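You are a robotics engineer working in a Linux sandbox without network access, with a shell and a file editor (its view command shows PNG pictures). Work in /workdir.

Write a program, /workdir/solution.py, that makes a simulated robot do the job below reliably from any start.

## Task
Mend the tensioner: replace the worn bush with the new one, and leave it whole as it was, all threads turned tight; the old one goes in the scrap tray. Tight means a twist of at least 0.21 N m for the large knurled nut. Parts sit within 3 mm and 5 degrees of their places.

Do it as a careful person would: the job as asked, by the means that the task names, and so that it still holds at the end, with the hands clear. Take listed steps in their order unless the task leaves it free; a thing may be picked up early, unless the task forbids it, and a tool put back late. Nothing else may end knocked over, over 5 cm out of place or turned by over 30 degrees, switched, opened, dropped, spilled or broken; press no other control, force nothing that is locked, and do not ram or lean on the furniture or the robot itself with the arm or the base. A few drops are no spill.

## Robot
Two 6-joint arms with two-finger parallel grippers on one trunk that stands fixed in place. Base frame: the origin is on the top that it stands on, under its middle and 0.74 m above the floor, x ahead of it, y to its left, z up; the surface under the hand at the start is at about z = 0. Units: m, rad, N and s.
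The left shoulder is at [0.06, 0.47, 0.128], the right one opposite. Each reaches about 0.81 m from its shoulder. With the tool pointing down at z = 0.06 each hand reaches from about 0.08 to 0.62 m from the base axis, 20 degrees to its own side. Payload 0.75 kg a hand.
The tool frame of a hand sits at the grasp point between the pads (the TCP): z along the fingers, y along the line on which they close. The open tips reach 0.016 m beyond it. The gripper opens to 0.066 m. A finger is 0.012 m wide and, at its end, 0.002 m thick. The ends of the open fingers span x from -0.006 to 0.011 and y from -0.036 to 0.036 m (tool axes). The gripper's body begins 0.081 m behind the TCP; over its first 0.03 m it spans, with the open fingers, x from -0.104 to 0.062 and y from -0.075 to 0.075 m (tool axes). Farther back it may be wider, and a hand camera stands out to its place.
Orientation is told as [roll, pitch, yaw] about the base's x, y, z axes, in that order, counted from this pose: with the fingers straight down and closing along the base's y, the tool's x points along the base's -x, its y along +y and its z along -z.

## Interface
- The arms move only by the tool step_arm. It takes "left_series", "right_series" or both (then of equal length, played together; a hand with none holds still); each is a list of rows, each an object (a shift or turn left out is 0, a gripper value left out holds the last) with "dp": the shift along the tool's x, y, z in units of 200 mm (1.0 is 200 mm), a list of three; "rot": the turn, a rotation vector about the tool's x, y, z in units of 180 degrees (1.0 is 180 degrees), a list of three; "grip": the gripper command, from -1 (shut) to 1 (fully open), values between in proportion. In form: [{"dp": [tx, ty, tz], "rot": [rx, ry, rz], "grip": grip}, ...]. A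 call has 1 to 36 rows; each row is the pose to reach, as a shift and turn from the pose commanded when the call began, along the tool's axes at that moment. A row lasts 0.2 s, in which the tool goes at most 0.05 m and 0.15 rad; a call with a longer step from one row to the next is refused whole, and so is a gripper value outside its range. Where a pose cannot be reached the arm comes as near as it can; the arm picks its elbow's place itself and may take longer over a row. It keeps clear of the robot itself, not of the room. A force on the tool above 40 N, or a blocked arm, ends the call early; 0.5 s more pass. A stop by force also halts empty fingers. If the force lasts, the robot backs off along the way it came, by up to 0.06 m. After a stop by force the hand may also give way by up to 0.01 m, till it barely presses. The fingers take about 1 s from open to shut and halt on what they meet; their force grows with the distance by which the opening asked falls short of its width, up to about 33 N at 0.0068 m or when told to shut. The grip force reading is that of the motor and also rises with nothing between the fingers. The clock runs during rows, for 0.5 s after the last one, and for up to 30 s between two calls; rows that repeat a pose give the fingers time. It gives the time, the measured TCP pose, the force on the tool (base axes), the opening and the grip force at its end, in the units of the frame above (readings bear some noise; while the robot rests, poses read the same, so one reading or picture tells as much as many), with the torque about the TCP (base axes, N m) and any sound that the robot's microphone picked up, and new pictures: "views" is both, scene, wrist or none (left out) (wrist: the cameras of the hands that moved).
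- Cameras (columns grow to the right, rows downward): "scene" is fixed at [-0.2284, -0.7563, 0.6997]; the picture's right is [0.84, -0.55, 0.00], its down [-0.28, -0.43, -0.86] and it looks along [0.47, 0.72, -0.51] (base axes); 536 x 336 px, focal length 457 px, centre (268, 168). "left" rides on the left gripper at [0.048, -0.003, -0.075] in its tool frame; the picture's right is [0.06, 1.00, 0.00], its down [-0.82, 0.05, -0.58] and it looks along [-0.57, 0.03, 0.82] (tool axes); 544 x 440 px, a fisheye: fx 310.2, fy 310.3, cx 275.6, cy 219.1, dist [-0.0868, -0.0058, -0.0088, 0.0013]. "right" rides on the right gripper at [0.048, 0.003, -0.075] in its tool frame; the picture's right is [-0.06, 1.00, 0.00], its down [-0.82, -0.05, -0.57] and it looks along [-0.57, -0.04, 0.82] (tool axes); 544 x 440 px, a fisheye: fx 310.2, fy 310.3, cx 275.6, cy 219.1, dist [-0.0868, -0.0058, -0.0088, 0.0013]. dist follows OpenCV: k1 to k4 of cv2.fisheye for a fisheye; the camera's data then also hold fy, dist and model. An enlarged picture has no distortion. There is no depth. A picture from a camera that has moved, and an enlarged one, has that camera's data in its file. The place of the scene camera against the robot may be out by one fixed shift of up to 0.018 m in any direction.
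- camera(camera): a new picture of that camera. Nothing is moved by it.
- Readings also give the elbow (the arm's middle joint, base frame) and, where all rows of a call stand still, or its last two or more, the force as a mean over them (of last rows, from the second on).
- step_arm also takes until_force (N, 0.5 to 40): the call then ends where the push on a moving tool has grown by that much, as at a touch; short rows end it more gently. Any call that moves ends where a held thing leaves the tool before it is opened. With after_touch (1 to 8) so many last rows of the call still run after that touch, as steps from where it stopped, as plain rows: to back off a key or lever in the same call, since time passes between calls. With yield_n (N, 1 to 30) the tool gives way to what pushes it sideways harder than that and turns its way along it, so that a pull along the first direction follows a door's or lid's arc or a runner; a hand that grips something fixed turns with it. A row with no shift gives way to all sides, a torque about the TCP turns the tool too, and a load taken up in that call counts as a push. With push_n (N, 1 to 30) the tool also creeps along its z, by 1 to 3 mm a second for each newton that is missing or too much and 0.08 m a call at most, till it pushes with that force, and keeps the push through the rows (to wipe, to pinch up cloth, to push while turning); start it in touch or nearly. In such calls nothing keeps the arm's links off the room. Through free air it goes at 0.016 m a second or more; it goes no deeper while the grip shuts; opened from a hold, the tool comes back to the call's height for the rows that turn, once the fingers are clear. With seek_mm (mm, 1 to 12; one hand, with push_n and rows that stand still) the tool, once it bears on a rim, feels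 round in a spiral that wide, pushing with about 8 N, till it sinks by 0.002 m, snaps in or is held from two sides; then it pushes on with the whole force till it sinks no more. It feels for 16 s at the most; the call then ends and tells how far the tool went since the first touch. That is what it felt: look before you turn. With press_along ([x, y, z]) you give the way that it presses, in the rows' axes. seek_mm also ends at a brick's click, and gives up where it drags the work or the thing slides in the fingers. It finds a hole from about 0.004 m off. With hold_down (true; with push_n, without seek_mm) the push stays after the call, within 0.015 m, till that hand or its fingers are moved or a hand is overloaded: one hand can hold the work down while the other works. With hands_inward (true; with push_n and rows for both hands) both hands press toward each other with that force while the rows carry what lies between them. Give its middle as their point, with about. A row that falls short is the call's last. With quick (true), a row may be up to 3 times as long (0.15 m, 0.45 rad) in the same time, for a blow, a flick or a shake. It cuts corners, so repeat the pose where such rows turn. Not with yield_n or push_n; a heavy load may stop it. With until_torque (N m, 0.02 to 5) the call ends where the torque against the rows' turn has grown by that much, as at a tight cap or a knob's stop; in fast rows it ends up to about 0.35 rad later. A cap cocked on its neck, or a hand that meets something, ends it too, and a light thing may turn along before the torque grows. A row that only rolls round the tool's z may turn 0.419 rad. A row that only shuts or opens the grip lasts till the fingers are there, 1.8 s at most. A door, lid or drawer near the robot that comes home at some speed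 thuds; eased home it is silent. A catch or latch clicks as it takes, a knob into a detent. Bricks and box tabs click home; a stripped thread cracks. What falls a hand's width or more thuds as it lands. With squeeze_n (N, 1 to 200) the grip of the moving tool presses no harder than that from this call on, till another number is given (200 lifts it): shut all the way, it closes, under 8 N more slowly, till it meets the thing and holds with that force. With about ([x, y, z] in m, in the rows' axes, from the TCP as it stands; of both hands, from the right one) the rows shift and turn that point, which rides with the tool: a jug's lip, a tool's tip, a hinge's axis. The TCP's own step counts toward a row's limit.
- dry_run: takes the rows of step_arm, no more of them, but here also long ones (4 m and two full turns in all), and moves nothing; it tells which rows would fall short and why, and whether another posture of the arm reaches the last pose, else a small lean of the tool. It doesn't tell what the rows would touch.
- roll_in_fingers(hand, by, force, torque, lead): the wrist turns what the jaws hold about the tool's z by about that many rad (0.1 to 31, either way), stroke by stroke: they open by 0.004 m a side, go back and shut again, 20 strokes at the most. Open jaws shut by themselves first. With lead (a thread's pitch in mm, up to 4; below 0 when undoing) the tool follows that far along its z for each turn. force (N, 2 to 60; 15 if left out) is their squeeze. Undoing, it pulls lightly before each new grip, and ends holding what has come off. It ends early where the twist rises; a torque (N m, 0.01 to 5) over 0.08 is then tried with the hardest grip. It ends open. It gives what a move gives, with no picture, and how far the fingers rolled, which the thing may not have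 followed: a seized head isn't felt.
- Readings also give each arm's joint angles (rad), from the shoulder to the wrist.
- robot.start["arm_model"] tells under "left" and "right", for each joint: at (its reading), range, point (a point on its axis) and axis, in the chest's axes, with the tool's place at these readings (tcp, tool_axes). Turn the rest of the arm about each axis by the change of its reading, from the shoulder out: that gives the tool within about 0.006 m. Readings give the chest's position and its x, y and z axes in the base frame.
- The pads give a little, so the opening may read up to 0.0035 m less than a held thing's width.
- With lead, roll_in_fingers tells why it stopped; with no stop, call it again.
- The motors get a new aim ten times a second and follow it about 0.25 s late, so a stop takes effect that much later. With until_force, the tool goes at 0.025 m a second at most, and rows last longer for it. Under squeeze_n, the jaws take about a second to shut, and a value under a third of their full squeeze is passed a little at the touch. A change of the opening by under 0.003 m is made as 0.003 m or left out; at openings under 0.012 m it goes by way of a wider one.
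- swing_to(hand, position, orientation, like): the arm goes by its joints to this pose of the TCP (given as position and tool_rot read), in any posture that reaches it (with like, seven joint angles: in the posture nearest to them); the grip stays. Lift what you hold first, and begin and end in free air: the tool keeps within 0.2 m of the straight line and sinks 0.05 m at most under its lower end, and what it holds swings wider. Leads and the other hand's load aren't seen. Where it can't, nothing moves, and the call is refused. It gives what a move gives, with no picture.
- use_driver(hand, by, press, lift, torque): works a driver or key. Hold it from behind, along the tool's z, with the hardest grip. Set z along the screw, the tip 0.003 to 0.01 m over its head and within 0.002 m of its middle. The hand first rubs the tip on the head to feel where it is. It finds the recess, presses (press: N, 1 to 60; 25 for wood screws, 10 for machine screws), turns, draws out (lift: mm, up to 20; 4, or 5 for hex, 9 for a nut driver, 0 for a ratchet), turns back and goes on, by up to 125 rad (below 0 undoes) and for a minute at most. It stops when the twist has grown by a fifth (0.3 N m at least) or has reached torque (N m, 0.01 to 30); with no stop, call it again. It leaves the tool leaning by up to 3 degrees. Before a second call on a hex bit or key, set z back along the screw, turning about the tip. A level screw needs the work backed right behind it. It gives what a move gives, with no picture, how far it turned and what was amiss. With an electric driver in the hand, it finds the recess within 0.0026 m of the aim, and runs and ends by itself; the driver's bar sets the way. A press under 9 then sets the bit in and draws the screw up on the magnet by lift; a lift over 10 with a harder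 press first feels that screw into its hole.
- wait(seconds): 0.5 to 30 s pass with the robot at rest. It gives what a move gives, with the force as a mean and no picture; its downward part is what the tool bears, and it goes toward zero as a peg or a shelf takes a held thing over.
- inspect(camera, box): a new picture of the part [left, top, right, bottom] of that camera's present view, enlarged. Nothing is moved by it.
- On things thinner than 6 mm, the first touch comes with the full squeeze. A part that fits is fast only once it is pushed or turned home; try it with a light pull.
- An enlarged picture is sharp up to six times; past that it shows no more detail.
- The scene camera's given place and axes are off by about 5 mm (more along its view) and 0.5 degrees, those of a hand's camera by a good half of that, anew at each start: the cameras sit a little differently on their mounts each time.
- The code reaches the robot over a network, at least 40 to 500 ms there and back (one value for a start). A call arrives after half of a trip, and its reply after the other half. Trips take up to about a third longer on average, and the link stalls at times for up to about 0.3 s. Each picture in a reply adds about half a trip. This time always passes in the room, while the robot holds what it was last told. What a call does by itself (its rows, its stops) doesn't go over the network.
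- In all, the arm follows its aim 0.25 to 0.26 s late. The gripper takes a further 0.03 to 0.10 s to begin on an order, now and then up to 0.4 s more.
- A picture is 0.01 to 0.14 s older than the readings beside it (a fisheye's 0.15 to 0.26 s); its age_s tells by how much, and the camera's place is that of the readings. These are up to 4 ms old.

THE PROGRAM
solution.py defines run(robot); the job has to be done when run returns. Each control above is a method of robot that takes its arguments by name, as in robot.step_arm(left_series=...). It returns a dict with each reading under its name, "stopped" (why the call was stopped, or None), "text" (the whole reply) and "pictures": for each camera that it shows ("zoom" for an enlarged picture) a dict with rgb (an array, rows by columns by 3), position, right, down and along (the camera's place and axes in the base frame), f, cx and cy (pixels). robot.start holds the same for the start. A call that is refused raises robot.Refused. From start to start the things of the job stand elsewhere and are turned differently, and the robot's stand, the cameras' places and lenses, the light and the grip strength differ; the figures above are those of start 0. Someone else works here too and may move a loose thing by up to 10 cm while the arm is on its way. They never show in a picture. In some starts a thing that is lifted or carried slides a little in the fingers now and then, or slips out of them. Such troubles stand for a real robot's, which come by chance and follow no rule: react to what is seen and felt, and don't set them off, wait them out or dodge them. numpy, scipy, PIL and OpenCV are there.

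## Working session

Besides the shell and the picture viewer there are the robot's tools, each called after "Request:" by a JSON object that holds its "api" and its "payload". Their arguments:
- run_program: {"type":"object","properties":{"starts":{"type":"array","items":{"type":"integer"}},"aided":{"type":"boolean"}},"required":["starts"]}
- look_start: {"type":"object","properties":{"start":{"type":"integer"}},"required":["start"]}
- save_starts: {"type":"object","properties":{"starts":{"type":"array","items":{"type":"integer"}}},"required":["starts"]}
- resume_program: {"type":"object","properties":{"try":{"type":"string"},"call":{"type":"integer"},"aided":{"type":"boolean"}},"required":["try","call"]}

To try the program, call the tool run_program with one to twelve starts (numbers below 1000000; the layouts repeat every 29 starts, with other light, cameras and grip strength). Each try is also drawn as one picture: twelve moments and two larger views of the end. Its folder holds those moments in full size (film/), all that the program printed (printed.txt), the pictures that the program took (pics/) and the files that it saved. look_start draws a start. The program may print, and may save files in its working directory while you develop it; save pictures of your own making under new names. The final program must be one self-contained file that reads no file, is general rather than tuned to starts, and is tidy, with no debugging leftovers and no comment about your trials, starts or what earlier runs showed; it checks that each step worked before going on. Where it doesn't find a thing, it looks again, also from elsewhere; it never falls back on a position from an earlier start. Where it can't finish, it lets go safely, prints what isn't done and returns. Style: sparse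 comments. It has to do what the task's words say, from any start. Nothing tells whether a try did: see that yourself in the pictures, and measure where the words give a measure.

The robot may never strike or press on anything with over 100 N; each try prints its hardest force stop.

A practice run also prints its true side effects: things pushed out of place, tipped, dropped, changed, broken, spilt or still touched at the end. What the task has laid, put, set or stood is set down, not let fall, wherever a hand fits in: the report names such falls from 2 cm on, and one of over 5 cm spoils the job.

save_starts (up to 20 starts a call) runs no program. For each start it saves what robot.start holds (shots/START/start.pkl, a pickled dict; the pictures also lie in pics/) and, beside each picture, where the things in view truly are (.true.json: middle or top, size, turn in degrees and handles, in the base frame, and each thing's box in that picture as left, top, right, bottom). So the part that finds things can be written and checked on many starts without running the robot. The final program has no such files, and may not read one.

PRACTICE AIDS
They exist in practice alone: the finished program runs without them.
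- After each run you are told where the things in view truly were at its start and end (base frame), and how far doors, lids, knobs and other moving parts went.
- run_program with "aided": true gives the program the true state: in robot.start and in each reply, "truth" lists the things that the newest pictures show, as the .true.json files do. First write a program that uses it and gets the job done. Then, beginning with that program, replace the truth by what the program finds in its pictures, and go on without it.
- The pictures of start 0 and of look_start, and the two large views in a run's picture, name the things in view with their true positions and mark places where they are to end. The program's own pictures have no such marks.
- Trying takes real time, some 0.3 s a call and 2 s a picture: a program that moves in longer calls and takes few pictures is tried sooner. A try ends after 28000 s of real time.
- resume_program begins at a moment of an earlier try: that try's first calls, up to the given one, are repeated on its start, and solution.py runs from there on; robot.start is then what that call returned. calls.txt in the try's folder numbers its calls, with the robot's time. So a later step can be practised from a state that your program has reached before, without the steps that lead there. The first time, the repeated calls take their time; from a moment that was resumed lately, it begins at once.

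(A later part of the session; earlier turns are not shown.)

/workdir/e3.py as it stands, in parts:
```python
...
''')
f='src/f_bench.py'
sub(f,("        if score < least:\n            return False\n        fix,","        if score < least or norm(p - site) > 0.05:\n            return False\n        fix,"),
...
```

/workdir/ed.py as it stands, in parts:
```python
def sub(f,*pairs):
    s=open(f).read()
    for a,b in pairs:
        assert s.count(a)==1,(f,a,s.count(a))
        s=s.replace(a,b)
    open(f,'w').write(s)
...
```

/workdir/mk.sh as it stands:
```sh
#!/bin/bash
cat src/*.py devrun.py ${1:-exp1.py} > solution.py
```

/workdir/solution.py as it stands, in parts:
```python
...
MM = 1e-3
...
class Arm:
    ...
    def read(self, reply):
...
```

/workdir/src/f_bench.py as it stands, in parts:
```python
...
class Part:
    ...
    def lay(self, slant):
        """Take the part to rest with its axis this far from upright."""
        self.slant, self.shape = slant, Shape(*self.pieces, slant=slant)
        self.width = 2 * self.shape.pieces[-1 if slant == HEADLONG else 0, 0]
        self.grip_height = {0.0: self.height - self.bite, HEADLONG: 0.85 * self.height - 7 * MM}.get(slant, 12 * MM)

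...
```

```bash
cd /workdir && cat src/b_shapes.py src/c_view.py
```

```text
# ---------------------------------------------------------------- shapes

class Shape:
    """Round pieces (radius, foot, top, chamfer, bore radius, y) in mm along z, on a plate if given.

    With slant the whole is tipped toward x and rests on z = 0, its first piece's middle over the origin.
    """

    def __init__(self, *pieces, plate=None, slant=0.0):
        self.pieces = np.array([p + (0,) * (6 - len(p)) for p in pieces], float) * MM
        self.plate, self.R = plate, turn([0, slant, 0])
        r, foot, top = self.pieces[:, :3].T
        middles, half = np.outer((foot + top) / 2, self.R[:, 2]), (top - foot) / 2
        sunk = half * abs(np.cos(slant)) + r * np.sin(slant) - middles[:, 2]
        self.shift = np.array([-middles[0, 0], 0, sunk.max() if slant else 0])
        self.middles, self.sizes = middles + self.shift, np.hypot(r, half)
        self.middle = self.middles.mean(0)

    def edges(self, eye):
        """Points and tangents of the edges seen from eye, with the number of their piece (plate: -1)."""
        eye, out = self.R.T @ (eye - self.shift), []

        def add(P, T, k):
            out.append((P, np.broadcast_to(T, P.shape), np.full(len(P), k)))

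        for k, (r, foot, top, ch, bore, y) in enumerate(self.pieces):
            mid = np.array([0, y, 0])
            to = eye - mid
            a = bearing(to) + np.linspace(0, 2 * np.pi, int(18 + r / MM * 1.6), endpoint=False)
            outward, along = np.c_[np.cos(a), np.sin(a), 0 * a], np.c_[-np.sin(a), np.cos(a), 0 * a]
            toward = outward @ to
            for end, way in ((top, 1), (foot, -1)):
                shown = np.full(len(a), (eye[2] - end) * way > 0)
                rings = [(r, end - way * ch, shown | (toward > r)), (r - ch, end, shown | (toward > r) & (way > 0))]
                if bore:
                    rings += [(bore + ch, end, shown), (bore, end - way * ch, shown & (toward < bore))]
                for radius, z, seen in rings:
                    add(mid + outward[seen] * radius + UP * z, along[seen], k)
            if norm(to[:2]) > 1.3 * r:
                for side in (-1, 1):
                    z = np.arange(foot + 2 * MM, top - 1.9 * MM, 2.5 * MM)
                    add(mid + r * flat(bearing(to) + side * np.arccos(r / norm(to[:2]))) + np.outer(z, UP), UP, k)
        if self.plate:
            half = np.array(self.plate) * MM
            for axis, side in ((0, -1), (0, 1), (1, -1), (1, 1)):
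                s = np.arange(-half[1 - axis] + 4 * MM, half[1 - axis] - 3 * MM, 2.5 * MM)
                z = 0 if eye[axis] * side > half[axis] else half[2]
                add(np.outer(s, EYE[1 - axis]) + EYE[axis] * side * half[axis] + UP * z, EYE[1 - axis], -1)
        P, T, K = (np.concatenate(x) for x in zip(*out))
        seen = ~self.hides(P, eye, K)
        return P[seen] @ self.R.T + self.shift, T[seen] @ self.R.T, K[seen]

    def hides(self, P, eye, K=-1):
        hidden, D = np.zeros(len(P), bool), eye - P
        dz = np.where(abs(D[:, 2]) < 1e-6, 1e-6, D[:, 2])
        for k, (r, foot, top, ch, bore, y) in enumerate(self.pieces):
            Q = P[:, :2] - [0, y]
            t0, t1 = np.sort([(foot + ch / 2 - P[:, 2]) / dz, (top - ch / 2 - P[:, 2]) / dz], axis=0)
            t0, t1 = np.maximum(t0, 0), np.minimum(t1, 1)
            t = np.clip(-(Q * D[:, :2]).sum(1) / (D[:, :2] ** 2 + 1e-12).sum(1), t0, t1)
            in_bore = (K == k) & (norm(Q) < bore + ch / 2)
            hidden |= (t1 > t0) & (norm(Q + t[:, None] * D[:, :2]) < r - ch / 2) & ~in_bore
        return hidden


PLATE = (35, 60, 11.5)
BOLTS = [(5, 11.5, 17, 0.6, 2.2, y) for y in (-48, 48)]
SPINDLE = [(5, 59, 87, 1), (8, 24, 60, 1)]
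PULLEY = [(29, 44, 50, 0.8, 11), (29, 24, 30, 0.8), (20, 30, 44, 0.8)]
BUSH = [(16, 24, 33, 0.8, 8.25), (11, 0, 24.5, 0.8, 8.25)]
COLLAR, NUT = [(15, 0, 10, 0.8, 5.5)], [(16, 0, 14, 1, 5)]
LYING, HEADLONG = np.radians(78), np.pi


def raised(pieces, level):
    return [(r, foot + level / MM, top + level / MM, *rest) for r, foot, top, *rest in pieces]


def tensioner(stack):
    """The tensioner with these parts on its spindle."""
    parts = [piece for part in stack for piece in raised(part.pieces, part.level)]
    return Shape(*SPINDLE, *BOLTS, *PULLEY, *parts, plate=PLATE)


# ---------------------------------------------------------------- pictures

MIDDLE = np.array([0.15, 0, 0])
BENCH = grid(0.2, 0.01) + MIDDLE


class View:
    """A picture with its camera, whose place and lean may be corrected; covers tells what the hand hides."""

    def __init__(self, picture, place=None, lean=EYE, covers=None):
        self.rgb = picture['rgb']
        self.p = np.array(picture['position'], float) if place is None else place
        self.R = lean @ ortho(np.column_stack([picture['right'], picture['down'], picture['along']]))
        self.f = np.array([picture['f'], picture.get('fy', picture['f'])])
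        self.c = np.array([picture['cx'], picture['cy']]) - 0.5
        self.dist = picture.get('dist')
        self.size = np.array(self.rgb.shape[1::-1])
        self.covers = covers
        self.log = np.log(cv2.GaussianBlur(self.rgb.astype('f4'), (0, 0), 0.9) + 8)
        self.tint = None

    def balance(self, table):
        """Tell colours against the table's, which is measured here if not given, and return that."""
        soft = cv2.GaussianBlur(self.log, (0, 0), 0.8)
        tint = np.dstack([soft[..., :2] - soft[..., 1:], soft.mean(2)])
        if table is None:
            table = np.median(self.sample(self.project(BENCH[self.shows(BENCH)]), tint), 0)
        some = tint[::4, ::4].reshape(-1, 3)
        alike = some[(norm(some[:, :2] - table[:2]) < 0.05) & (some[:, 2] > table[2] - 0.9)]
        self.tint = tint - (np.median(alike, 0) if len(alike) > 0.1 * len(some) else table)
        return table

    def colour(self, name):
        """From -1 to 1, how surely each pixel has this colour."""
        red, yellow, light = np.moveaxis(self.tint, 2, 0)
        dark = np.maximum(-light, 0)
        shade = np.clip(2.6 * red + 3.6 * yellow, 0, dark + 0.1)
        table = np.minimum(0.065 - np.hypot(red - 0.13 * shade, yellow - 0.18 * shade), (1.05 - dark) / 4)
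        tray = np.minimum(red - np.maximum(0.2, 0.55 * dark - 0.1), 0.15 - yellow)
        brass = np.minimum(yellow - 0.12 * dark - 0.14, 0.4 - red)
        dull = -np.max([table, tray, brass], 0)
        margin = {'table': table, 'green': -red - 0.09, 'red': tray, 'brass': brass,
                  'brown': np.minimum(dull, red + 0.02), 'grey': np.minimum(dull, 0.05 - red)}[name]
        return np.clip(margin / 0.03, -1, 1).astype('f4')

    def plan(self, name, G):
        """That colour at the points of a square grid; 0 where they are out of sight."""
        side = int(np.sqrt(len(G)))
        return (self.sample(self.project(G), self.colour(name)) * self.shows(G)).reshape(side, side)

    def search(self, name, half, near, span, cell=2 * MM, where=None):
        """Three (score, place, yaw) for a level ring or oblong of this colour and half size on bare ground."""
        G, K = grid(span + 1.4 * max(half), cell) + near, grid(round(1.5 * max(half) / cell + 9) * cell, cell)
        inside, around, side = self.plan(name, G), self.plan('table', G), int(np.sqrt(len(K)))
        if name == 'brown':
            around = np.maximum(around, self.plan('red', G))

        def mean(image, on):
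            kernel = (on / on.sum()).reshape(side, side)
            return (cv2.filter2D(image, -1, kernel) / np.maximum(cv2.filter2D(abs(image), -1, kernel), 0.7)).ravel()
        yaws, scores = np.radians(np.arange(-90, 90, 6) if len(half) == 2 else [0]), []
        for yaw in yaws:
            rim = (abs(K @ turn(UP * yaw))[:, :2] - half).max(1) if len(half) == 2 else norm(K) - half
            core = mean(inside, (rim < -1.5 * MM) & (rim > -0.45 * max(half)))
            scores.append(np.minimum(0.6 * core + 0.4 * mean(around, (rim > 5 * MM) & (rim < 15 * MM)), 2 * core))
        score, found = np.where((norm(G - near) < span) & (where(G) if where else True), np.max(scores, 0), -1), []
        for _ in range(3):
            i = score.argmax()
            found.append((score[i], G[i], yaws[np.argmax([s[i] for s in scores])]))
            score[norm(G - G[i]) < 1.5 * max(half)] = -1
        return found

    def project(self, P):
        C = (P - self.p) @ self.R
        if self.dist is None:
            return C[..., :2] / np.maximum(C[..., 2:], 1e-4) * self.f + self.c
        r = norm(C[..., :2])[..., None] + 1e-12
        t = np.minimum(np.arctan2(r, C[..., 2:]), 1.4)
        return C[..., :2] / r * t * np.polyval([*self.dist[::-1], 1], t * t) * self.f + self.c

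    def shows(self, P):
        uv = self.project(P)
        ok = ((uv > 3) & (uv < self.size - 4)).all(-1)
        if self.dist is not None:
            ok &= norm(uv - self.c) < 0.92 * self.f[0]
        return ok & ~self.covers(P - self.p) if self.covers else ok

    def sample(self, uv, image=None):
        image = self.log if image is None else image
        n = uv.size // 2
        rows = np.resize(uv.astype('f4'), (-(-n // 1024), 1024, 2))
        out = cv2.remap(image, rows, None, cv2.INTER_LINEAR, borderMode=cv2.BORDER_REPLICATE)
        return out.reshape((-1,) + image.shape[2:])[:n].reshape(uv.shape[:-1] + image.shape[2:])

    def scale(self, p):
        return self.f[0] / norm(p - self.p)

    def outline(self, shape, R, p, only=None):
        """The shape's visible edge points at this pose, their pixels and their normals there."""
        P, T, K = shape.edges(R.T @ (self.p - p))
        W = P @ R.T + p
        ok = self.shows(W) & (True if only is None else only(K))
        P, W, T, K = P[ok], W[ok], T[ok], K[ok]
        uv = self.project(W)
        d = unit(self.project(W + T @ R.T * 1e-5) - uv)
        return P, K, uv, np.c_[d[:, 1], -d[:, 0]]

    def bears_out(self, shape, R, p, name):
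        """Tells whether the shape at this pose is in plain sight and has this colour."""
        P = self.outline(shape, R, p)[0]
        if len(P) < 0.7 * len(shape.edges(R.T @ (self.p - p))[0]):
            return False
        return self.sample(self.project((0.8 * P + 0.2 * shape.middle) @ R.T + p), self.colour(name)).mean() > 0

    def strength(self, uv, n, gap, image=None):
        g = norm(self.sample(uv + gap * n, image) - self.sample(uv - gap * n, image))
        return g * g / (g * g + 0.15 ** 2)

    def slide(self, shape, R, p, shifts, step, only=None):
        """For each shift, how well the shape then lies on the picture's edges."""
        P, _, uv, n = self.outline(shape, R, p, only)
        if len(P) < 12:
            return np.zeros(len(shifts))
        every = len(P) // 120 + 1
        W, n = (P @ R.T + p)[::every] + shifts[:, None], n[::every]
        blur = max(0.5, 0.4 * step * self.scale(p))
        image, uv, gap = cv2.GaussianBlur(self.log, (0, 0), blur), self.project(W), 1 + blur
        s = self.strength(uv, n, gap, image) - self.strength(uv, n[:, ::-1] * [1, -1], gap, image)
        return (s * self.shows(W)).mean(1)

    def across(self, p, span, step, depths=(0,)):
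        """Shifts of p across the line of sight, at these depths along it."""
        z = unit(p - self.p)
        x = unit(np.cross(self.R[:, 1], z))
        return grid(span, step, depths) @ np.array([x, np.cross(z, x), z])

    def crossings(self, uv, n, reach):
        """Offsets along n and strengths of the four clearest edges near each point."""
        k = np.arange(-np.ceil(reach) - 2, np.ceil(reach) + 2.1)
        line = uv[:, None] + k[:, None] * n[:, None]
        t = n[:, None, ::-1] * [1.5, -1.5]
        profile = (self.sample(line - t) + self.sample(line) + self.sample(line + t)) / 3
        g = norm(profile[:, 2:] - profile[:, :-2])
        a, b, c = g[:, :-2], g[:, 1:-1], g[:, 2:]
        off = k[2:-2] + 0.5 * (a - c) / np.minimum(a - 2 * b + c, -1e-6)
        peak = np.where((b >= a) & (b > c), b * b / (b * b + 0.1 ** 2), 0)
        best = np.argsort(-peak, 1)[:, :4]
        return np.take_along_axis(off, best, 1), np.take_along_axis(peak, best, 1)

    def fit(self, shape, R, p, reaches, prior, only=None):
        """Pull the shape onto the picture's edges. prior: rotation, place and their six spreads in its axes."""
        R0, p0, spread = prior
        axes = np.kron(np.eye(2), R0)
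        stiff = axes @ np.diag(1 / np.square(spread)) @ axes.T
        score = 0.0
        for reach in reaches:
            P, _, uv, n = self.outline(shape, R, p, only)
            if len(P) < 12:
                return R, p, 0.0
            px = MM * self.scale(p)
            off, peak = self.crossings(uv, n, max(3, reach * px))
            Q = P @ R.T
            J = np.column_stack([((self.project(Q + p + 1e-6 * a) - uv) * n).sum(1) * 1e6 for a in EYE])
            J = np.hstack([J, np.cross(Q, J)])
            x, pull = np.zeros(6), np.r_[p0 - p, turn_of(R0 @ R.T)]
            for sigma in np.maximum(np.geomspace(0.5, 0.2, 6) * reach * px, 0.8):
                e = off - (J @ x)[:, None]
                w = peak * np.exp(-0.5 * (e / sigma) ** 2)
                score = w.max(1).mean()
                w = w / (w.sum(1, keepdims=True) + 0.3) / (0.7 * px) ** 2
                x += np.linalg.solve(J.T @ (J * w.sum(1)[:, None]) + stiff, J.T @ (w * e).sum(1) + stiff @ (pull - x))
            R, p = turn(x[3:]) @ R, p + x[:3]
        return R, p, score


def match_hue(view, hue, inside, outside, shifts):
    """For each shift, how well the points inside have the hue and the points outside do not."""
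    score = 0.0
    for P, sign in ((inside, 0.5), (outside, -0.5)):
        W = P + shifts[:, None]
        score = score + sign * (view.sample(view.project(W), hue) * view.shows(W)).sum(1) / max(len(P), 1)
    return score


def fit_tensioner(view, shape, R, p):
    """The tensioner's pose in a hand's picture, from a guess good to some centimetres."""
    green, G = view.colour('green'), grid(0.075, 0.0075, [0.012])
    rim = np.maximum(abs(G[:, 0]) - 0.035, abs(G[:, 1]) - 0.06)
    R1, p1 = R, p
    for span, step, yaws in ((0.05, 0.005, [0]), (0.008, 0.002, np.radians([-8, -4, 0, 4, 8]))):
        on = (rim < -MM) & ~shape.hides(G, R.T @ (view.p - p1))
        off = ~on & (rim < 0.012) & (abs(rim) > MM)
        D, Rs = grid(span, step) @ R.T, [R @ turn(UP * yaw) for yaw in yaws]
        score = np.array([match_hue(view, green, G[on] @ r.T + p1, G[off] @ r.T + p1, D) for r in Rs])
        i, j = np.unravel_index(score.argmax(), score.shape)
        R1, p1 = Rs[i], p1 + D[j]
    prior = (R, p, [0.03, 0.03, 0.015, 0.06, 0.06, 0.06])
    R2, p2, _ = view.fit(shape, R1, p1, [6, 4, 2], prior, lambda k: k < 0)

    def likely(R, p, span, step, depths, count):
        D = view.across(p + UP * 0.05, span, step, np.linspace(-span, span, depths))
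        score = view.slide(shape, R, p, D, step, lambda k: (k >= 0) & (k != 2) & (k != 3))
        for _ in range(count):
            d = D[score.argmax()]
            score[norm(D - d) < 0.012] = -1
            yield R, p + d

    def merit(fit):
        return fit[2] - 20 * norm(fit[1] - p) ** 2
    tries = [t for start in ((R, p), (R1, p1), (R2, p2)) for t in likely(*start, 0.012, 1.5 * MM, 5, 1)]
    lean = turn(np.cross(R2[:, 2], tries[-1][1] - p2) / 0.04)
    tries += [(R, p), (R2, p2), (lean @ R2, p2 + 0.012 * (R2 - lean @ R2)[:, 2])]
    fits = [view.fit(shape, *t, [4, 2.5, 1.2], prior) for t in tries]
    if max(map(merit, fits)) < 0.52:
        fits += [view.fit(shape, *t, [6, 4, 2.5, 1.2], prior) for t in likely(R, p, 0.033, 3 * MM, 7, 12)]
    return view.fit(shape, *max(fits, key=merit)[:2], [2, 1, 0.6], prior)


def fit_part(view, shape, R, p, spread):
    """The pose of a loose part, from a guess good to these spreads."""
    prior, tries = (R, p, spread), []
    for depth in np.linspace(-1.5, 1.5, 5) * spread[2]:
        D = view.across(p + R @ shape.middles[0], 7 * MM, MM, [depth])
        start = p + D[np.argmax(view.slide(shape, R, p, D, MM))]
        tries.append(view.fit(shape, R, start, [2, 1.2, 0.7], prior))
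    return max(tries, key=lambda f: f[2] - 0.01 * ((f[1] - p) @ R[:, 2] / spread[2]) ** 2)
```

```bash
cd /workdir && cat src/d_hand.py src/e_arm.py; cat devrun.py exp_full.py exp_drop.py L.sh ed.py
```

```text
# ---------------------------------------------------------------- the hand's own shape

def finger_corners(width):
    """Outer edge, tip and inner edge of the +y finger, in the tool frame."""
    return np.array([[11.9, 11.3, -4], [8.5, 0, 16], [-1.8, 0, 16], [-10.1, 0, -34]]) * MM + [0, width / 2, 0]


def hand_cover(R, camera, width, balls=()):
    """Tells which sight lines (base axes) from the camera's place in the tool meet a finger or a held ball."""
    walls = []
    for side in (-1, 1):
        V = finger_corners(width) * [1, side, 1] - camera
        N = unit(np.cross(V[:-1], V[1:]))
        walls.append(N * np.sign(N @ V.mean(0))[:, None] @ R.T)

    def covers(D):
        D = unit(D)
        hidden = (D @ walls[0].T > -0.012).all(-1) | (D @ walls[1].T > -0.012).all(-1) | (D @ R[:, 2] < 0.4)
        for ball in balls:
            hidden |= norm(np.cross(D, R @ (ball[:3] - camera))) < ball[3] + MM
        return hidden
    return covers


def camera_shift(view, R, p, width):
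    """How far the hand's camera sits off its given place (tool axes), from the fingers' outline."""
    P, T = [], []
    for side in (-1, 1):
        c = finger_corners(width) * [1, side, 1]
        for a, b, t0, t1 in ((c[0], c[1], 0.1, 0.9), (c[1], c[2], 0.15, 0.85), (c[2], c[3], 0.04, 0.5)):
            P += [a + t * (b - a) for t in np.linspace(t0, t1, 12)]
            T += [(b - a) * side] * 12
    W = np.array(P) @ R.T + p
    d = unit(view.project(W + np.array(T) @ R.T * 1e-3) - view.project(W))
    n = np.c_[d[:, 1], -d[:, 0]]
    grey, best = view.log.mean(2), np.zeros(3)
    for span, step, gap in ((12, 1, 3), (1.5, 0.25, 1.2), (0.5, 0.1, 1)):
        g = np.arange(-span, span + step / 2, step) * MM
        S = best + np.stack(np.meshgrid(g, g, g), -1).reshape(-1, 3)
        uv = view.project(W - (S @ R.T)[:, None])
        light = np.exp(grey) if step < 1 else grey
        contrast = view.sample(uv - gap * n, light) - view.sample(uv + gap * n, light)
        score = np.tanh(contrast / (60 if step < 1 else 0.6)).mean(1)
        best = S[np.argmax(score)]
    return best


def clearance(p, R, width, balls):
    """The least gap between the hand at this pose and these balls (x, y, z, radius)."""
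    w = width / MM / 2
    x0, x1, y, z0, z1 = np.array([(-4, 11, w + 7, -2, 16), (-12, 19, w + 16, -28, -2), (-22, 28, w + 25, -75, -28),
                                  (-25, 30, 75, -108, -75), (36, 62, 12, -90, -65), (-104, 0, 22, -145, -105),
                                  (-35, 35, 35, -220, -108)]).T * MM
    C = ((balls[:, :3] - p) @ R)[:, None]
    return (norm(C - np.clip(C, np.c_[x0, -y, z0], np.c_[x1, y, z1])) - balls[:, 3:]).min()


# ---------------------------------------------------------------- arms

JOINTS = [0, 1, 3, 4, 5, 6]
SLACK = np.array([3, 12, 6, 2, 2, 2]) * 1e-3
SAG = np.array([0, 12, 4, 0, 4, 0]) * 1e-3
STIFFNESS = np.array([80, 270, 230, 60, 90, 10])
OPEN = 0.066


class Arm:
    """One arm. Joint friction leaves each joint SLACK short of its aim; the moves make up for that.

    lean and shift correct the hand's axes and place as read.
    """

    def __init__(self, robot, side):
        self.robot, self.side, self.sign = robot, side, -1 if side == 'left' else 1
        start = robot.start
        model, chest = start['arm_model'][side], np.array(start['chest position'])
        self.q0 = np.array(model['at'])[JOINTS]
        self.points = np.array(model['point'])[JOINTS] + chest
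        self.axes = unit(np.array(model['axis'])[JOINTS])
        self.p0, self.R0 = np.array(model['tcp']) + chest, ortho(np.array(model['tool_axes']).T)
        self.shoulder = self.points[1] * [1, 1, 0]
        self.lean, self.shift, self.held, self.table = EYE, np.zeros(3), None, None
        self.read(start)
        self.aim, self.trust = self.q.copy(), 0.0
        self.lens = View(start['pictures'][side])
        self.mount = self.R.T @ self.lens.R
        self.camera = self.R.T @ (self.lens.p - self.p) + camera_shift(self.lens, self.R, self.p, self.width)

    def fk(self, q):
        R, t, axes, points = EYE, np.zeros(3), [], []
        for a, p, d in zip(self.axes, self.points, q - self.q0):
            axes.append(R @ a)
            points.append(R @ p + t)
            r = turn(a * d)
            R, t = R @ r, t + R @ (p - r @ p)
        p = R @ self.p0 + t
        J = np.vstack([np.cross(axes, p - np.array(points)).T, np.array(axes).T])
        return p + self.shift, self.lean @ R @ self.R0, J

    def ik(self, p, R, q):
        w = np.array([1, 1, 1, 0.2, 0.2, 0.2])
        for _ in range(40):
            p1, R1, J = self.fk(q)
            J = J * w[:, None]
            d = np.linalg.solve(J.T @ J + 1e-5 * np.eye(6), J.T @ (np.r_[p - p1, turn_of(R @ R1.T)] * w))
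            q = q + d * 0.3 / max(0.3, abs(d).max())
            if abs(d).max() < 1e-5:
                break
        return q

    def facing(self, p):
        return bearing(p - self.shoulder)

    def distance(self, p):
        """How far the arm has to reach; places behind the mast count as too far."""
        return norm((p - self.shoulder)[..., :2]) + (p[..., 0] < 0.08) * (p[..., 1] * self.sign > 0)

    def read(self, reply):
        r = {k[len(self.side) + 1:]: v for k, v in reply.items() if k.startswith(self.side + '_')}
        q = np.array(r['joint angles'])[JOINTS]
        p, R, J = self.fk(q)
        R_read = self.lean @ Rotation.from_euler('xyz', r['tool_rot']).as_matrix() @ tool(0)
        w = 1 / np.array([0.3, 0.3, 0.3, 1, 1, 1])
        e = np.r_[(r['position'] + self.shift - p) * w[:3], turn_of(R_read @ R.T), np.zeros(6)]
        self.q = q + np.linalg.lstsq(np.vstack([J * w[:, None], np.eye(6) / 0.6]), e, rcond=None)[0]
        self.p, self.R, self.J = self.fk(self.q)
        self.width, self.torque = r['gripper_width'], np.array(r['torque'])

    def correct(self, lean, shift):
        self.lean, self.shift = lean, shift
        self.p, self.R, self.J = self.fk(self.q)

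    def play(self, rows, aim, **options):
        """Play rows that end at this joint aim; tells why the arm was stopped, if it was."""
        try:
            reply = self.robot.step_arm(**{self.side + '_series': rows}, **options)
        except self.robot.Refused as refusal:
            raise Failed('a move of the %s arm was refused: %s' % (self.side, refusal))
        self.read(reply)
        stopped = reply['stopped'] or 'out of reach' in reply['text']
        if stopped:
            self.aim, self.trust = self.q + SAG, 0.0
        else:
            self.aim = aim if abs(aim - self.q).max() < 0.15 else self.ik(*self.fk(aim)[:2], self.q)
        if self.slipped():
            raise Failed('the %s slipped out of the fingers' % self.held.name)
        return stopped

    def slipped(self):
        return self.held and self.width < self.held.width - 7 * MM

    def send(self, aims):
        for i in range(0, len(aims), 36):
            p0, R0, _ = self.fk(self.aim)
            rows = [{'dp': (R0.T @ self.lean @ (p - p0) / 0.2).tolist(), 'rot': (turn_of(R0.T @ R) / np.pi).tolist()}
                    for p, R, _ in map(self.fk, aims[i:i + 36])]
            stopped = self.play(rows, aims[i:i + 36][-1])
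            if stopped:
                return stopped

    def follow(self, path):
        """Go through these joint readings in free air, and learn from what is missed at the end."""
        aims, q, lead = [], self.q, np.clip(self.aim - self.q, -SLACK, SLACK)
        load, way = self.aim - self.q - lead, np.zeros(6)
        for i, q1 in enumerate(path, 1):
            moves = abs(q1 - q) > 2e-4 / len(path)
            way = np.where(moves, np.sign(q1 - q), way)
            lead, q = np.where(moves, way * SLACK, lead), q1
            aims.append(q + lead + load * (1 - i / len(path)))
        stopped = self.send(aims + aims[-1:])
        if not stopped:
            self.aim = self.aim - (q - self.q) * (1 - self.trust) * (way != 0)
            self.trust = 0.5
        return stopped

    def move(self, p, R, step=0.03):
        w = turn_of(R @ self.R.T)
        n = int(max(1, np.ceil(norm(p - self.p) / step), np.ceil(norm(w) / 0.1)))
        path = [self.q]
        for t in np.arange(1, n + 1) / n:
            path.append(self.ik(self.p + (p - self.p) * t, turn(w * t) @ self.R, path[-1]))
        return norm(self.fk(path[-1])[0] - p) > 0.01 or self.follow(path[1:])

    def goto(self, p, R=None, tries=1, step=0.03):
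        R = self.R if R is None else R
        for left in range(tries, -1, -1):
            if self.move(p, R, step):
                return False
            miss = max(norm((self.p - p) * [1, 1, 0.6]), 0.066 * norm(turn_of(R @ self.R.T)))
            if miss < (0.8 * MM if left > 1 else 3.5 * MM):
                break
        return norm(self.p - p) < 6 * MM

    def posture(self, p, R):
        """Joint readings for this pose, with the elbow up and the wrist not flipped."""
        facing, heading, tilt = self.facing(p), bearing(R[:, 1]) - np.pi / 2, np.arccos(np.clip(-R[2, 2], -1, 1))
        return self.ik(p, R, np.array([self.sign * facing, 0.2, 1.7, 0, 1.2 - 1.4 * tilt,
                                       self.sign * wrap(facing - heading)]))

    def bend(self, p, R):
        """Go to this pose by the joints."""
        q = self.posture(p, R)
        if norm(self.fk(q)[0] - p) > 0.01:
            return False
        ends = [self.fk(self.q + (q - self.q) * t) for t in np.linspace(0, 1, 9)]
        n = 8 * max(max(norm(a[0] - b[0]) / 0.035, norm(turn_of(a[1] @ b[1].T)) / 0.12) for a, b in zip(ends, ends[1:]))
        return not self.follow(np.linspace(self.q, q, int(n) + 2)[1:]) and norm(self.p - p) < 0.012

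    def roll(self, angle, step=0.4, **options):
        """Turn about the tool's z; more than zero is clockwise as seen from behind the hand."""
        n = int(np.ceil(abs(angle) / step))
        rows = [{'rot': [0, 0, angle * min(i, n) / n / np.pi]} for i in range(1, n + 2)]
        return self.play(rows, self.aim + np.eye(6)[5] * angle * self.sign, **options)

    def grip(self, width):
        self.play([{'grip': float(np.clip(2 * width / OPEN - 1, -1, 1))}], self.aim)

    def stroke(self, line, R, step, force=0.0, twist=0.0):
        """One step up or down the line with this force. The wrist pulls only lightly, so the work can guide the hand."""
        d = self.ik(self.p + UP * step, self.R, self.q) - self.q
        aim = self.ik(np.r_[line[:2], self.p[2]], R, self.q) + d
        d[3:5] = np.clip(aim - self.q, -abs(d) - 0.001, abs(d) + 0.001)[3:5]
        aim[3:5] = (self.q + d)[3:5]
        aim += np.sign(d) * [0, 1, 1, 0, 1, 0] * SLACK
        aim += np.r_[self.J[2, :3] * force / STIFFNESS[:3], 0, 0, twist]
        n = int(abs(aim - self.aim).max() / 0.1) + 2
        return self.send(list(np.linspace(self.aim, aim, n + 1)[1:]))

    def drive(self, z, most, step=3 * MM):
        """Go straight up or down to z, pushing harder while blocked, up to most. Tells whether it got there."""
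        line, R, force, way = self.p, self.R, 0.0, np.sign(z - self.p[2])
        for _ in range(60):
            left = (z - self.p[2]) * way
            if left < MM:
                return True
            if self.stroke(line, R, way * min(step, left), way * force):
                return False
            gain = left - (z - self.p[2]) * way
            if gain < 0.5 * min(step, left):
                if force >= most:
                    return False
                force = min(force + max(2.0, most / 8), most)
            elif gain > 1.5 * step:
                force = max(force - 3, 0.0)
        return False

    def press(self, force):
        self.send([self.aim + self.J[:3].T @ force / STIFFNESS * t for t in (0.3, 0.6, 1, 1)])

    def relax(self):
        self.send([(self.aim + self.q) / 2, self.q, self.q])

    def look(self, at=None, radius=0.0, past_load=True):
        """A picture from this hand, enlarged round the place at if one is given."""
        self.lens.R, self.lens.p = self.R @ self.mount, self.p + self.R @ self.camera
        if at is None:
            picture = self.robot.camera(camera=self.side)['pictures'][self.side]
        else:
            half = np.clip(radius * self.lens.scale(at), 46, 200)
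            u, v = np.clip(self.lens.project(at), half, self.lens.size - half)
            box = [int(x) for x in (u - half, v - half, u + half, v + half)]
            picture = self.robot.inspect(camera=self.side, box=box)['pictures']['zoom']
        load = self.held.balls(self.held.axes, self.held.foot) if self.held and past_load else ()
        view = View(picture, self.lens.p, self.lean, hand_cover(self.R, self.camera, self.width, load))
        self.table = view.balance(self.table)
        return view


import pickle,time
np.set_printoptions(precision=2,suppress=True,linewidth=200)
def dbg(*a): print(*a,file=open('dbg.txt','a'))
class Rec:
    def __init__(s,robot,base=None):
        s.r=robot; s.start=dict(base or {},**robot.start); s.Refused=robot.Refused
        if base: s.start['pictures']=base['pictures']
        s.log=[('start',{},s.start)]; s.last=dict(s.start); s.n=0; s.states={}; s.job=None; s.views=[]; s.base=base or s.start
    def __getattr__(s,n):
        if n.startswith('__'): raise AttributeError(n)
        def f(**k):
            r=getattr(s.r,n)(**k); s.log.append((n,k,{a:b for a,b in r.items() if a!='pictures'})); s.last.update(r); s.n+=1
            if n in('camera','inspect'): s.pic=list(r['pictures'].values())[0]
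            if r.get('stopped'): dbg('STOP',s.n,r['stopped'])
            if 'out of reach' in r['text']: dbg('REACH',s.n,r['text'].split('out of reach')[1].split('\n')[0][35:140])
            return r
        return f
    def save(s):
        dbg('SAVE',s.n)
        pickle.dump(s.log,open('log.pkl','wb')); pickle.dump(s.views,open('views.pkl','wb')); pickle.dump(s.states,open('states.pkl','wb')); pickle.dump(s.base,open('base.pkl','wb'))
_look=Arm.look
def look(A,*a,**k):
    v=_look(A,*a,**k); rb=A.robot
    rb.views.append(dict(n=rb.n,side=A.side,pic=rb.pic,lean=A.lean,R=A.R,p=A.p,q=A.q,camera=A.camera,width=A.width,truth=rb.last.get('truth'),held=getattr(A.held,'name',None),t=rb.last.get('time_s')))
    return v
Arm.look=look
def tr(rb,*names): return [(t['name'][-6:],t['centre'],t['yaw'],t['tilt']) for t in rb.last.get('truth',[]) if 'centre' in t and any(n in t['name'] for n in names)]
def st(A):
    r=A.robot.last
    return '%s #%d t%.0f p%s w%.1f F%s T%s'%(A.side[0],A.robot.n,r['time_s'],np.round(A.p*1e3,1),A.width*1e3,np.array(r[A.side+'_wrist_force']),A.torque)
def trace(cls,name,after):
    f=getattr(cls,name)
    def g(s,*a,**k):
        r=f(s,*a,**k); after(s,r,*a,**k); return r
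    setattr(cls,name,g)
def deg(R): return np.degrees(turn_of(R))
_ft,_fp=fit_tensioner,fit_part
def fit_tensioner(v,n,R0,p0):
    R,p,s=_ft(v,n,R0,p0); dbg('   T v%d'%(len(RB.views)-1),len(n.pieces)-7,'%.2f'%s,'d',(p+R[:,2]*.06-p0-UP*.06)*1e3,deg(R@R0.T)); RB.views[-1].setdefault('fits',[]).append((n.__dict__,R,p,s,v.p,v.R)); return R,p,s
def fit_part(v,sh,R0,p0,sp):
    R,p,s=_fp(v,sh,R0,p0,sp); s>0.3 and dbg('   P v%d %.2f'%(len(RB.views)-1,s),'d',R0.T@(p-p0)*1e3,deg(R0.T@R)); RB.views[-1].setdefault('fits',[]).append((sh.__dict__,R,p,s,v.p,v.R)); return R,p,s
trace(Arm,'goto',lambda A,r,p,*a,**k: (r and norm(A.p-p)<2e-3) or dbg(' goto',r,(A.p-p)*1e3,st(A)))
trace(Arm,'stroke',lambda A,r,line,R,step,force=0,twist=0: dbg('    s%.0f f%.0f'%(step*1e3,force),(A.p-line)*1e3,'foot%.1f'%((A.p+A.R@A.held.foot-RB.job.site)[2]*1e3) if A.held else '',np.array(A.robot.last[A.side+'_wrist_force']),A.torque[2]))
trace(Arm,'roll',lambda A,r,a,*b,**k: dbg(' roll%.2f'%a,r,st(A),'lag%.0f'%((A.aim-A.q)[5]*1e3)))
trace(Bench,'close_on',lambda J,r,A,part,*a: dbg(' close',part.name,r,st(A)))
trace(Bench,'sight_held',lambda J,r,A: dbg('  held',A.held.foot*1e3,deg(A.held.axes@np.diag([-1.,1,-1])),tr(A.robot,A.held.name)))
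trace(Bench,'set_down',lambda J,r,A,spot,R,so=0: dbg(' set',spot,st(A)))
trace(Bench,'survey',lambda J,r: dbg(' survey',J.site*1e3,J.right.shift*1e3,[deg(A.lean) for A in J.arms],J.new.place,J.tray[0],'%.0f'%np.degrees(J.tray[1])))
trace(Bench,'sight',lambda J,r,A,P,g,doubtful=0: dbg('  sight v%d'%(len(RB.views)-1),P.name,r,g*1e3,(P.place-g)*1e3 if r else '','slant %.0f yaw %.0f'%(np.degrees(P.slant),np.degrees(P.yaw)) if P.fell else '','%.2f'%max(f[3] for f in RB.views[-1]['fits'])))
trace(Bench,'find',lambda J,r,P: dbg('## found',P.name,P.place*1e3,np.degrees(P.slant),'askew'*P.askew))
trace(Bench,'dislodge',lambda J,r,A,P: dbg('## dislodged',P.name,P.place*1e3,np.degrees(P.slant),'askew'*P.askew))
trace(Bench,'stand_up',lambda J,r,A,P: dbg('## stand_up',P.name,P.place*1e3,np.degrees(P.slant),'%.0f'%np.degrees(P.yaw)))
trace(Bench,'hints',lambda J,r,v,P,*a: dbg('  hints v%d'%(len(RB.views)-1),[('%.2f'%s,np.round(p[:2]*1e3)) for s,p in r]))
trace(Bench,'pick',lambda J,r,A,P,*a,**k: r or dbg('## no pick',P.name))
trace(Bench,'park',lambda J,r,A,*a,**k: k.get('to_tip') and dbg(' parked to tip'))
trace(Job,'gauge',lambda J,r,P,R: dbg(' gauge',P.name,'%.1f'%(P.level*1e3)))
trace(Job,'feel',lambda J,r,w,h,R: dbg('  feel %.0f -> %.1f'%(h*1e3,r*1e3)))
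trace(Job,'tighten',lambda J,r: dbg('## twist %.2f'%r))
trace(Bench,'sight_tray',lambda J,r,*a: dbg('  tray',r,J.tray and J.tray[0]*1e3))
trace(Job,'sweep',lambda J,r: dbg('  sweep %.1f'%(r[1]-r[0])))
_Fi=Failed.__init__
def _fi(s,m): _Fi(s,m); dbg('## FAILED',RB.n,m); print('#',RB.n,m)
Failed.__init__=_fi
_see=Job.see_through
def see(J,step):
    RB.states[RB.n]=dump(J); dbg('=====',step.__name__,'call',RB.n,'t',RB.last['time_s']); return _see(J,step)
Job.see_through=see
_ch=Job.clear_hands
def ch(J): RB.states[RB.n]=dump(J); _ch(J)
Job.clear_hands=ch
_run,_Job=run,Job
trace(Job,'lane',lambda J,r,but=None: but or dbg(' lane %.0f bend %.0f gap %.0f'%(np.degrees(r[0][0]-J.right.facing(J.site)),np.degrees(r[0][1]),r[1]*1e3)))
trace(Job,'beside',lambda J,r: dbg(' beside %.0f'%np.degrees(wrap(bearing(r[:,1])-np.pi/2-J.holder[0][0]))))
def dump(J):
    name=lambda x: J.parts.index(x) if x is not None else None
    return pickle.dumps(dict(arms=[{k:v for k,v in A.__dict__.items() if k in('aim','trust','lean','table','shift')}|{'held':name(A.held)} for A in J.arms],
      parts=[{k:v for k,v in P.__dict__.items() if k in('place','axes','foot','tilt','level','yaw','fell','slant','askew','shunned')} for P in J.parts],stack=[name(p) for p in J.stack],
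      rest={k:v for k,v in J.__dict__.items() if k in('tray','bare','site','yaw','clutter','holder')},stray=name(J.stray)))
def begin(robot,run=None,n=None):
    global RB
    if not run: RB=Rec(robot); RB.job=_Job(RB); return RB.job
    base=pickle.load(open('/workdir/runs/%s/base.pkl'%run,'rb')); RB=Rec(robot,base); now=RB.start; RB.start=base; J=RB.job=_Job(RB)
    S=pickle.loads(pickle.load(open('/workdir/runs/%s/states.pkl'%run,'rb'))[n])
    for A,d in zip(J.arms,S['arms']): A.__dict__.update(d); A.held=None if d['held'] is None else J.parts[d['held']]; A.read(now)
    for P,d in zip(J.parts,S['parts']): P.__dict__.update(d); P.lay(P.slant)
    J.stack=[J.parts[i] for i in S['stack']]; J.__dict__.update(S['rest']); J.stray=None if S.get('stray') is None else J.parts[S['stray']]
    return J
def steps(J,*names):
    for n in names:
        if J.see_through(getattr(J,n)): break
    RB.states[RB.n]=dump(J); dbg('===== end call',RB.n,'t',RB.last['time_s'])
import traceback
def run(robot):
  global Job
  J=begin(robot); Job=lambda r: J
  try: _run(RB)
  except Exception as e: dbg(traceback.format_exc()); print(repr(e))
  finally: dbg('===== end',RB.n,RB.last['time_s']); RB.save()

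_send=Arm.send; DROPS={}
def send(A,aims):
    P=A.held; J=RB.job
    if P and P not in J.stack and len(aims)>=5 and A.p[2]>0.1 and not DROPS.get(P.name) and norm(A.fk(aims[-1])[0][:2]-A.p[:2])>0.05 and RNG.random()<0.6:
        DROPS[P.name]=1; k=RNG.integers(0,min(len(aims),36)-2); aims=aims[:k+2]
        p0,R0,_=A.fk(A.aim)
        rows=[{'dp':(R0.T@A.lean@(p-p0)/0.2).tolist(),'rot':(turn_of(R0.T@R)/np.pi).tolist()} for p,R,_ in map(A.fk,aims)]
        rows[k]['grip']=0.25; A.held=None; A.play(rows,aims[-1]); A.held=P
        dbg('## DROP',P.name,'at',(A.p+A.R@P.foot-J.site)*1e3); A.grip(0)
    return _send(A,aims)
Arm.send=send
import os; RNG=np.random.default_rng()
import traceback
def run(robot):
  global Job
  J=begin(robot); Job=lambda r: J
  try: _run(RB)
  except Exception as e: dbg(traceback.format_exc()); print(repr(e))
  finally: dbg('===== end',RB.n,RB.last['time_s']); RB.save()
#!/bin/bash
# L.sh run from-pattern nlines
sed -n "/$2/,\$p" runs/$1/dbg.txt | grep -v -E '^   [PT] |^    s' | sed 's/(left hand)//; s/(right hand)//; s/; the commanded pose is now the measured one//' | cut -c1-${4:-135} | head -${3:-30}
def sub(f,*pairs):
    s=open(f).read()
    for a,b in pairs:
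        assert s.count(a)==1,(f,a,s.count(a))
        s=s.replace(a,b)
    open(f,'w').write(s)
def between(f,a,b,new):
    s=open(f).read(); i=s.index(a); j=s.index(b,i) if b else len(s)
    open(f,'w').write(s[:i]+new+s[j:])
```

```bash
cd /workdir && python3 - <<'E'
from ed import *
sub('src/f_bench.py',(".get(slant, 12 * MM)",".get(slant, 9 * MM)"))
E
./mk.sh exp_full.py && python3 -c "import ast;ast.parse(open('solution.py').read())" && echo ok
```

```text
ok
```

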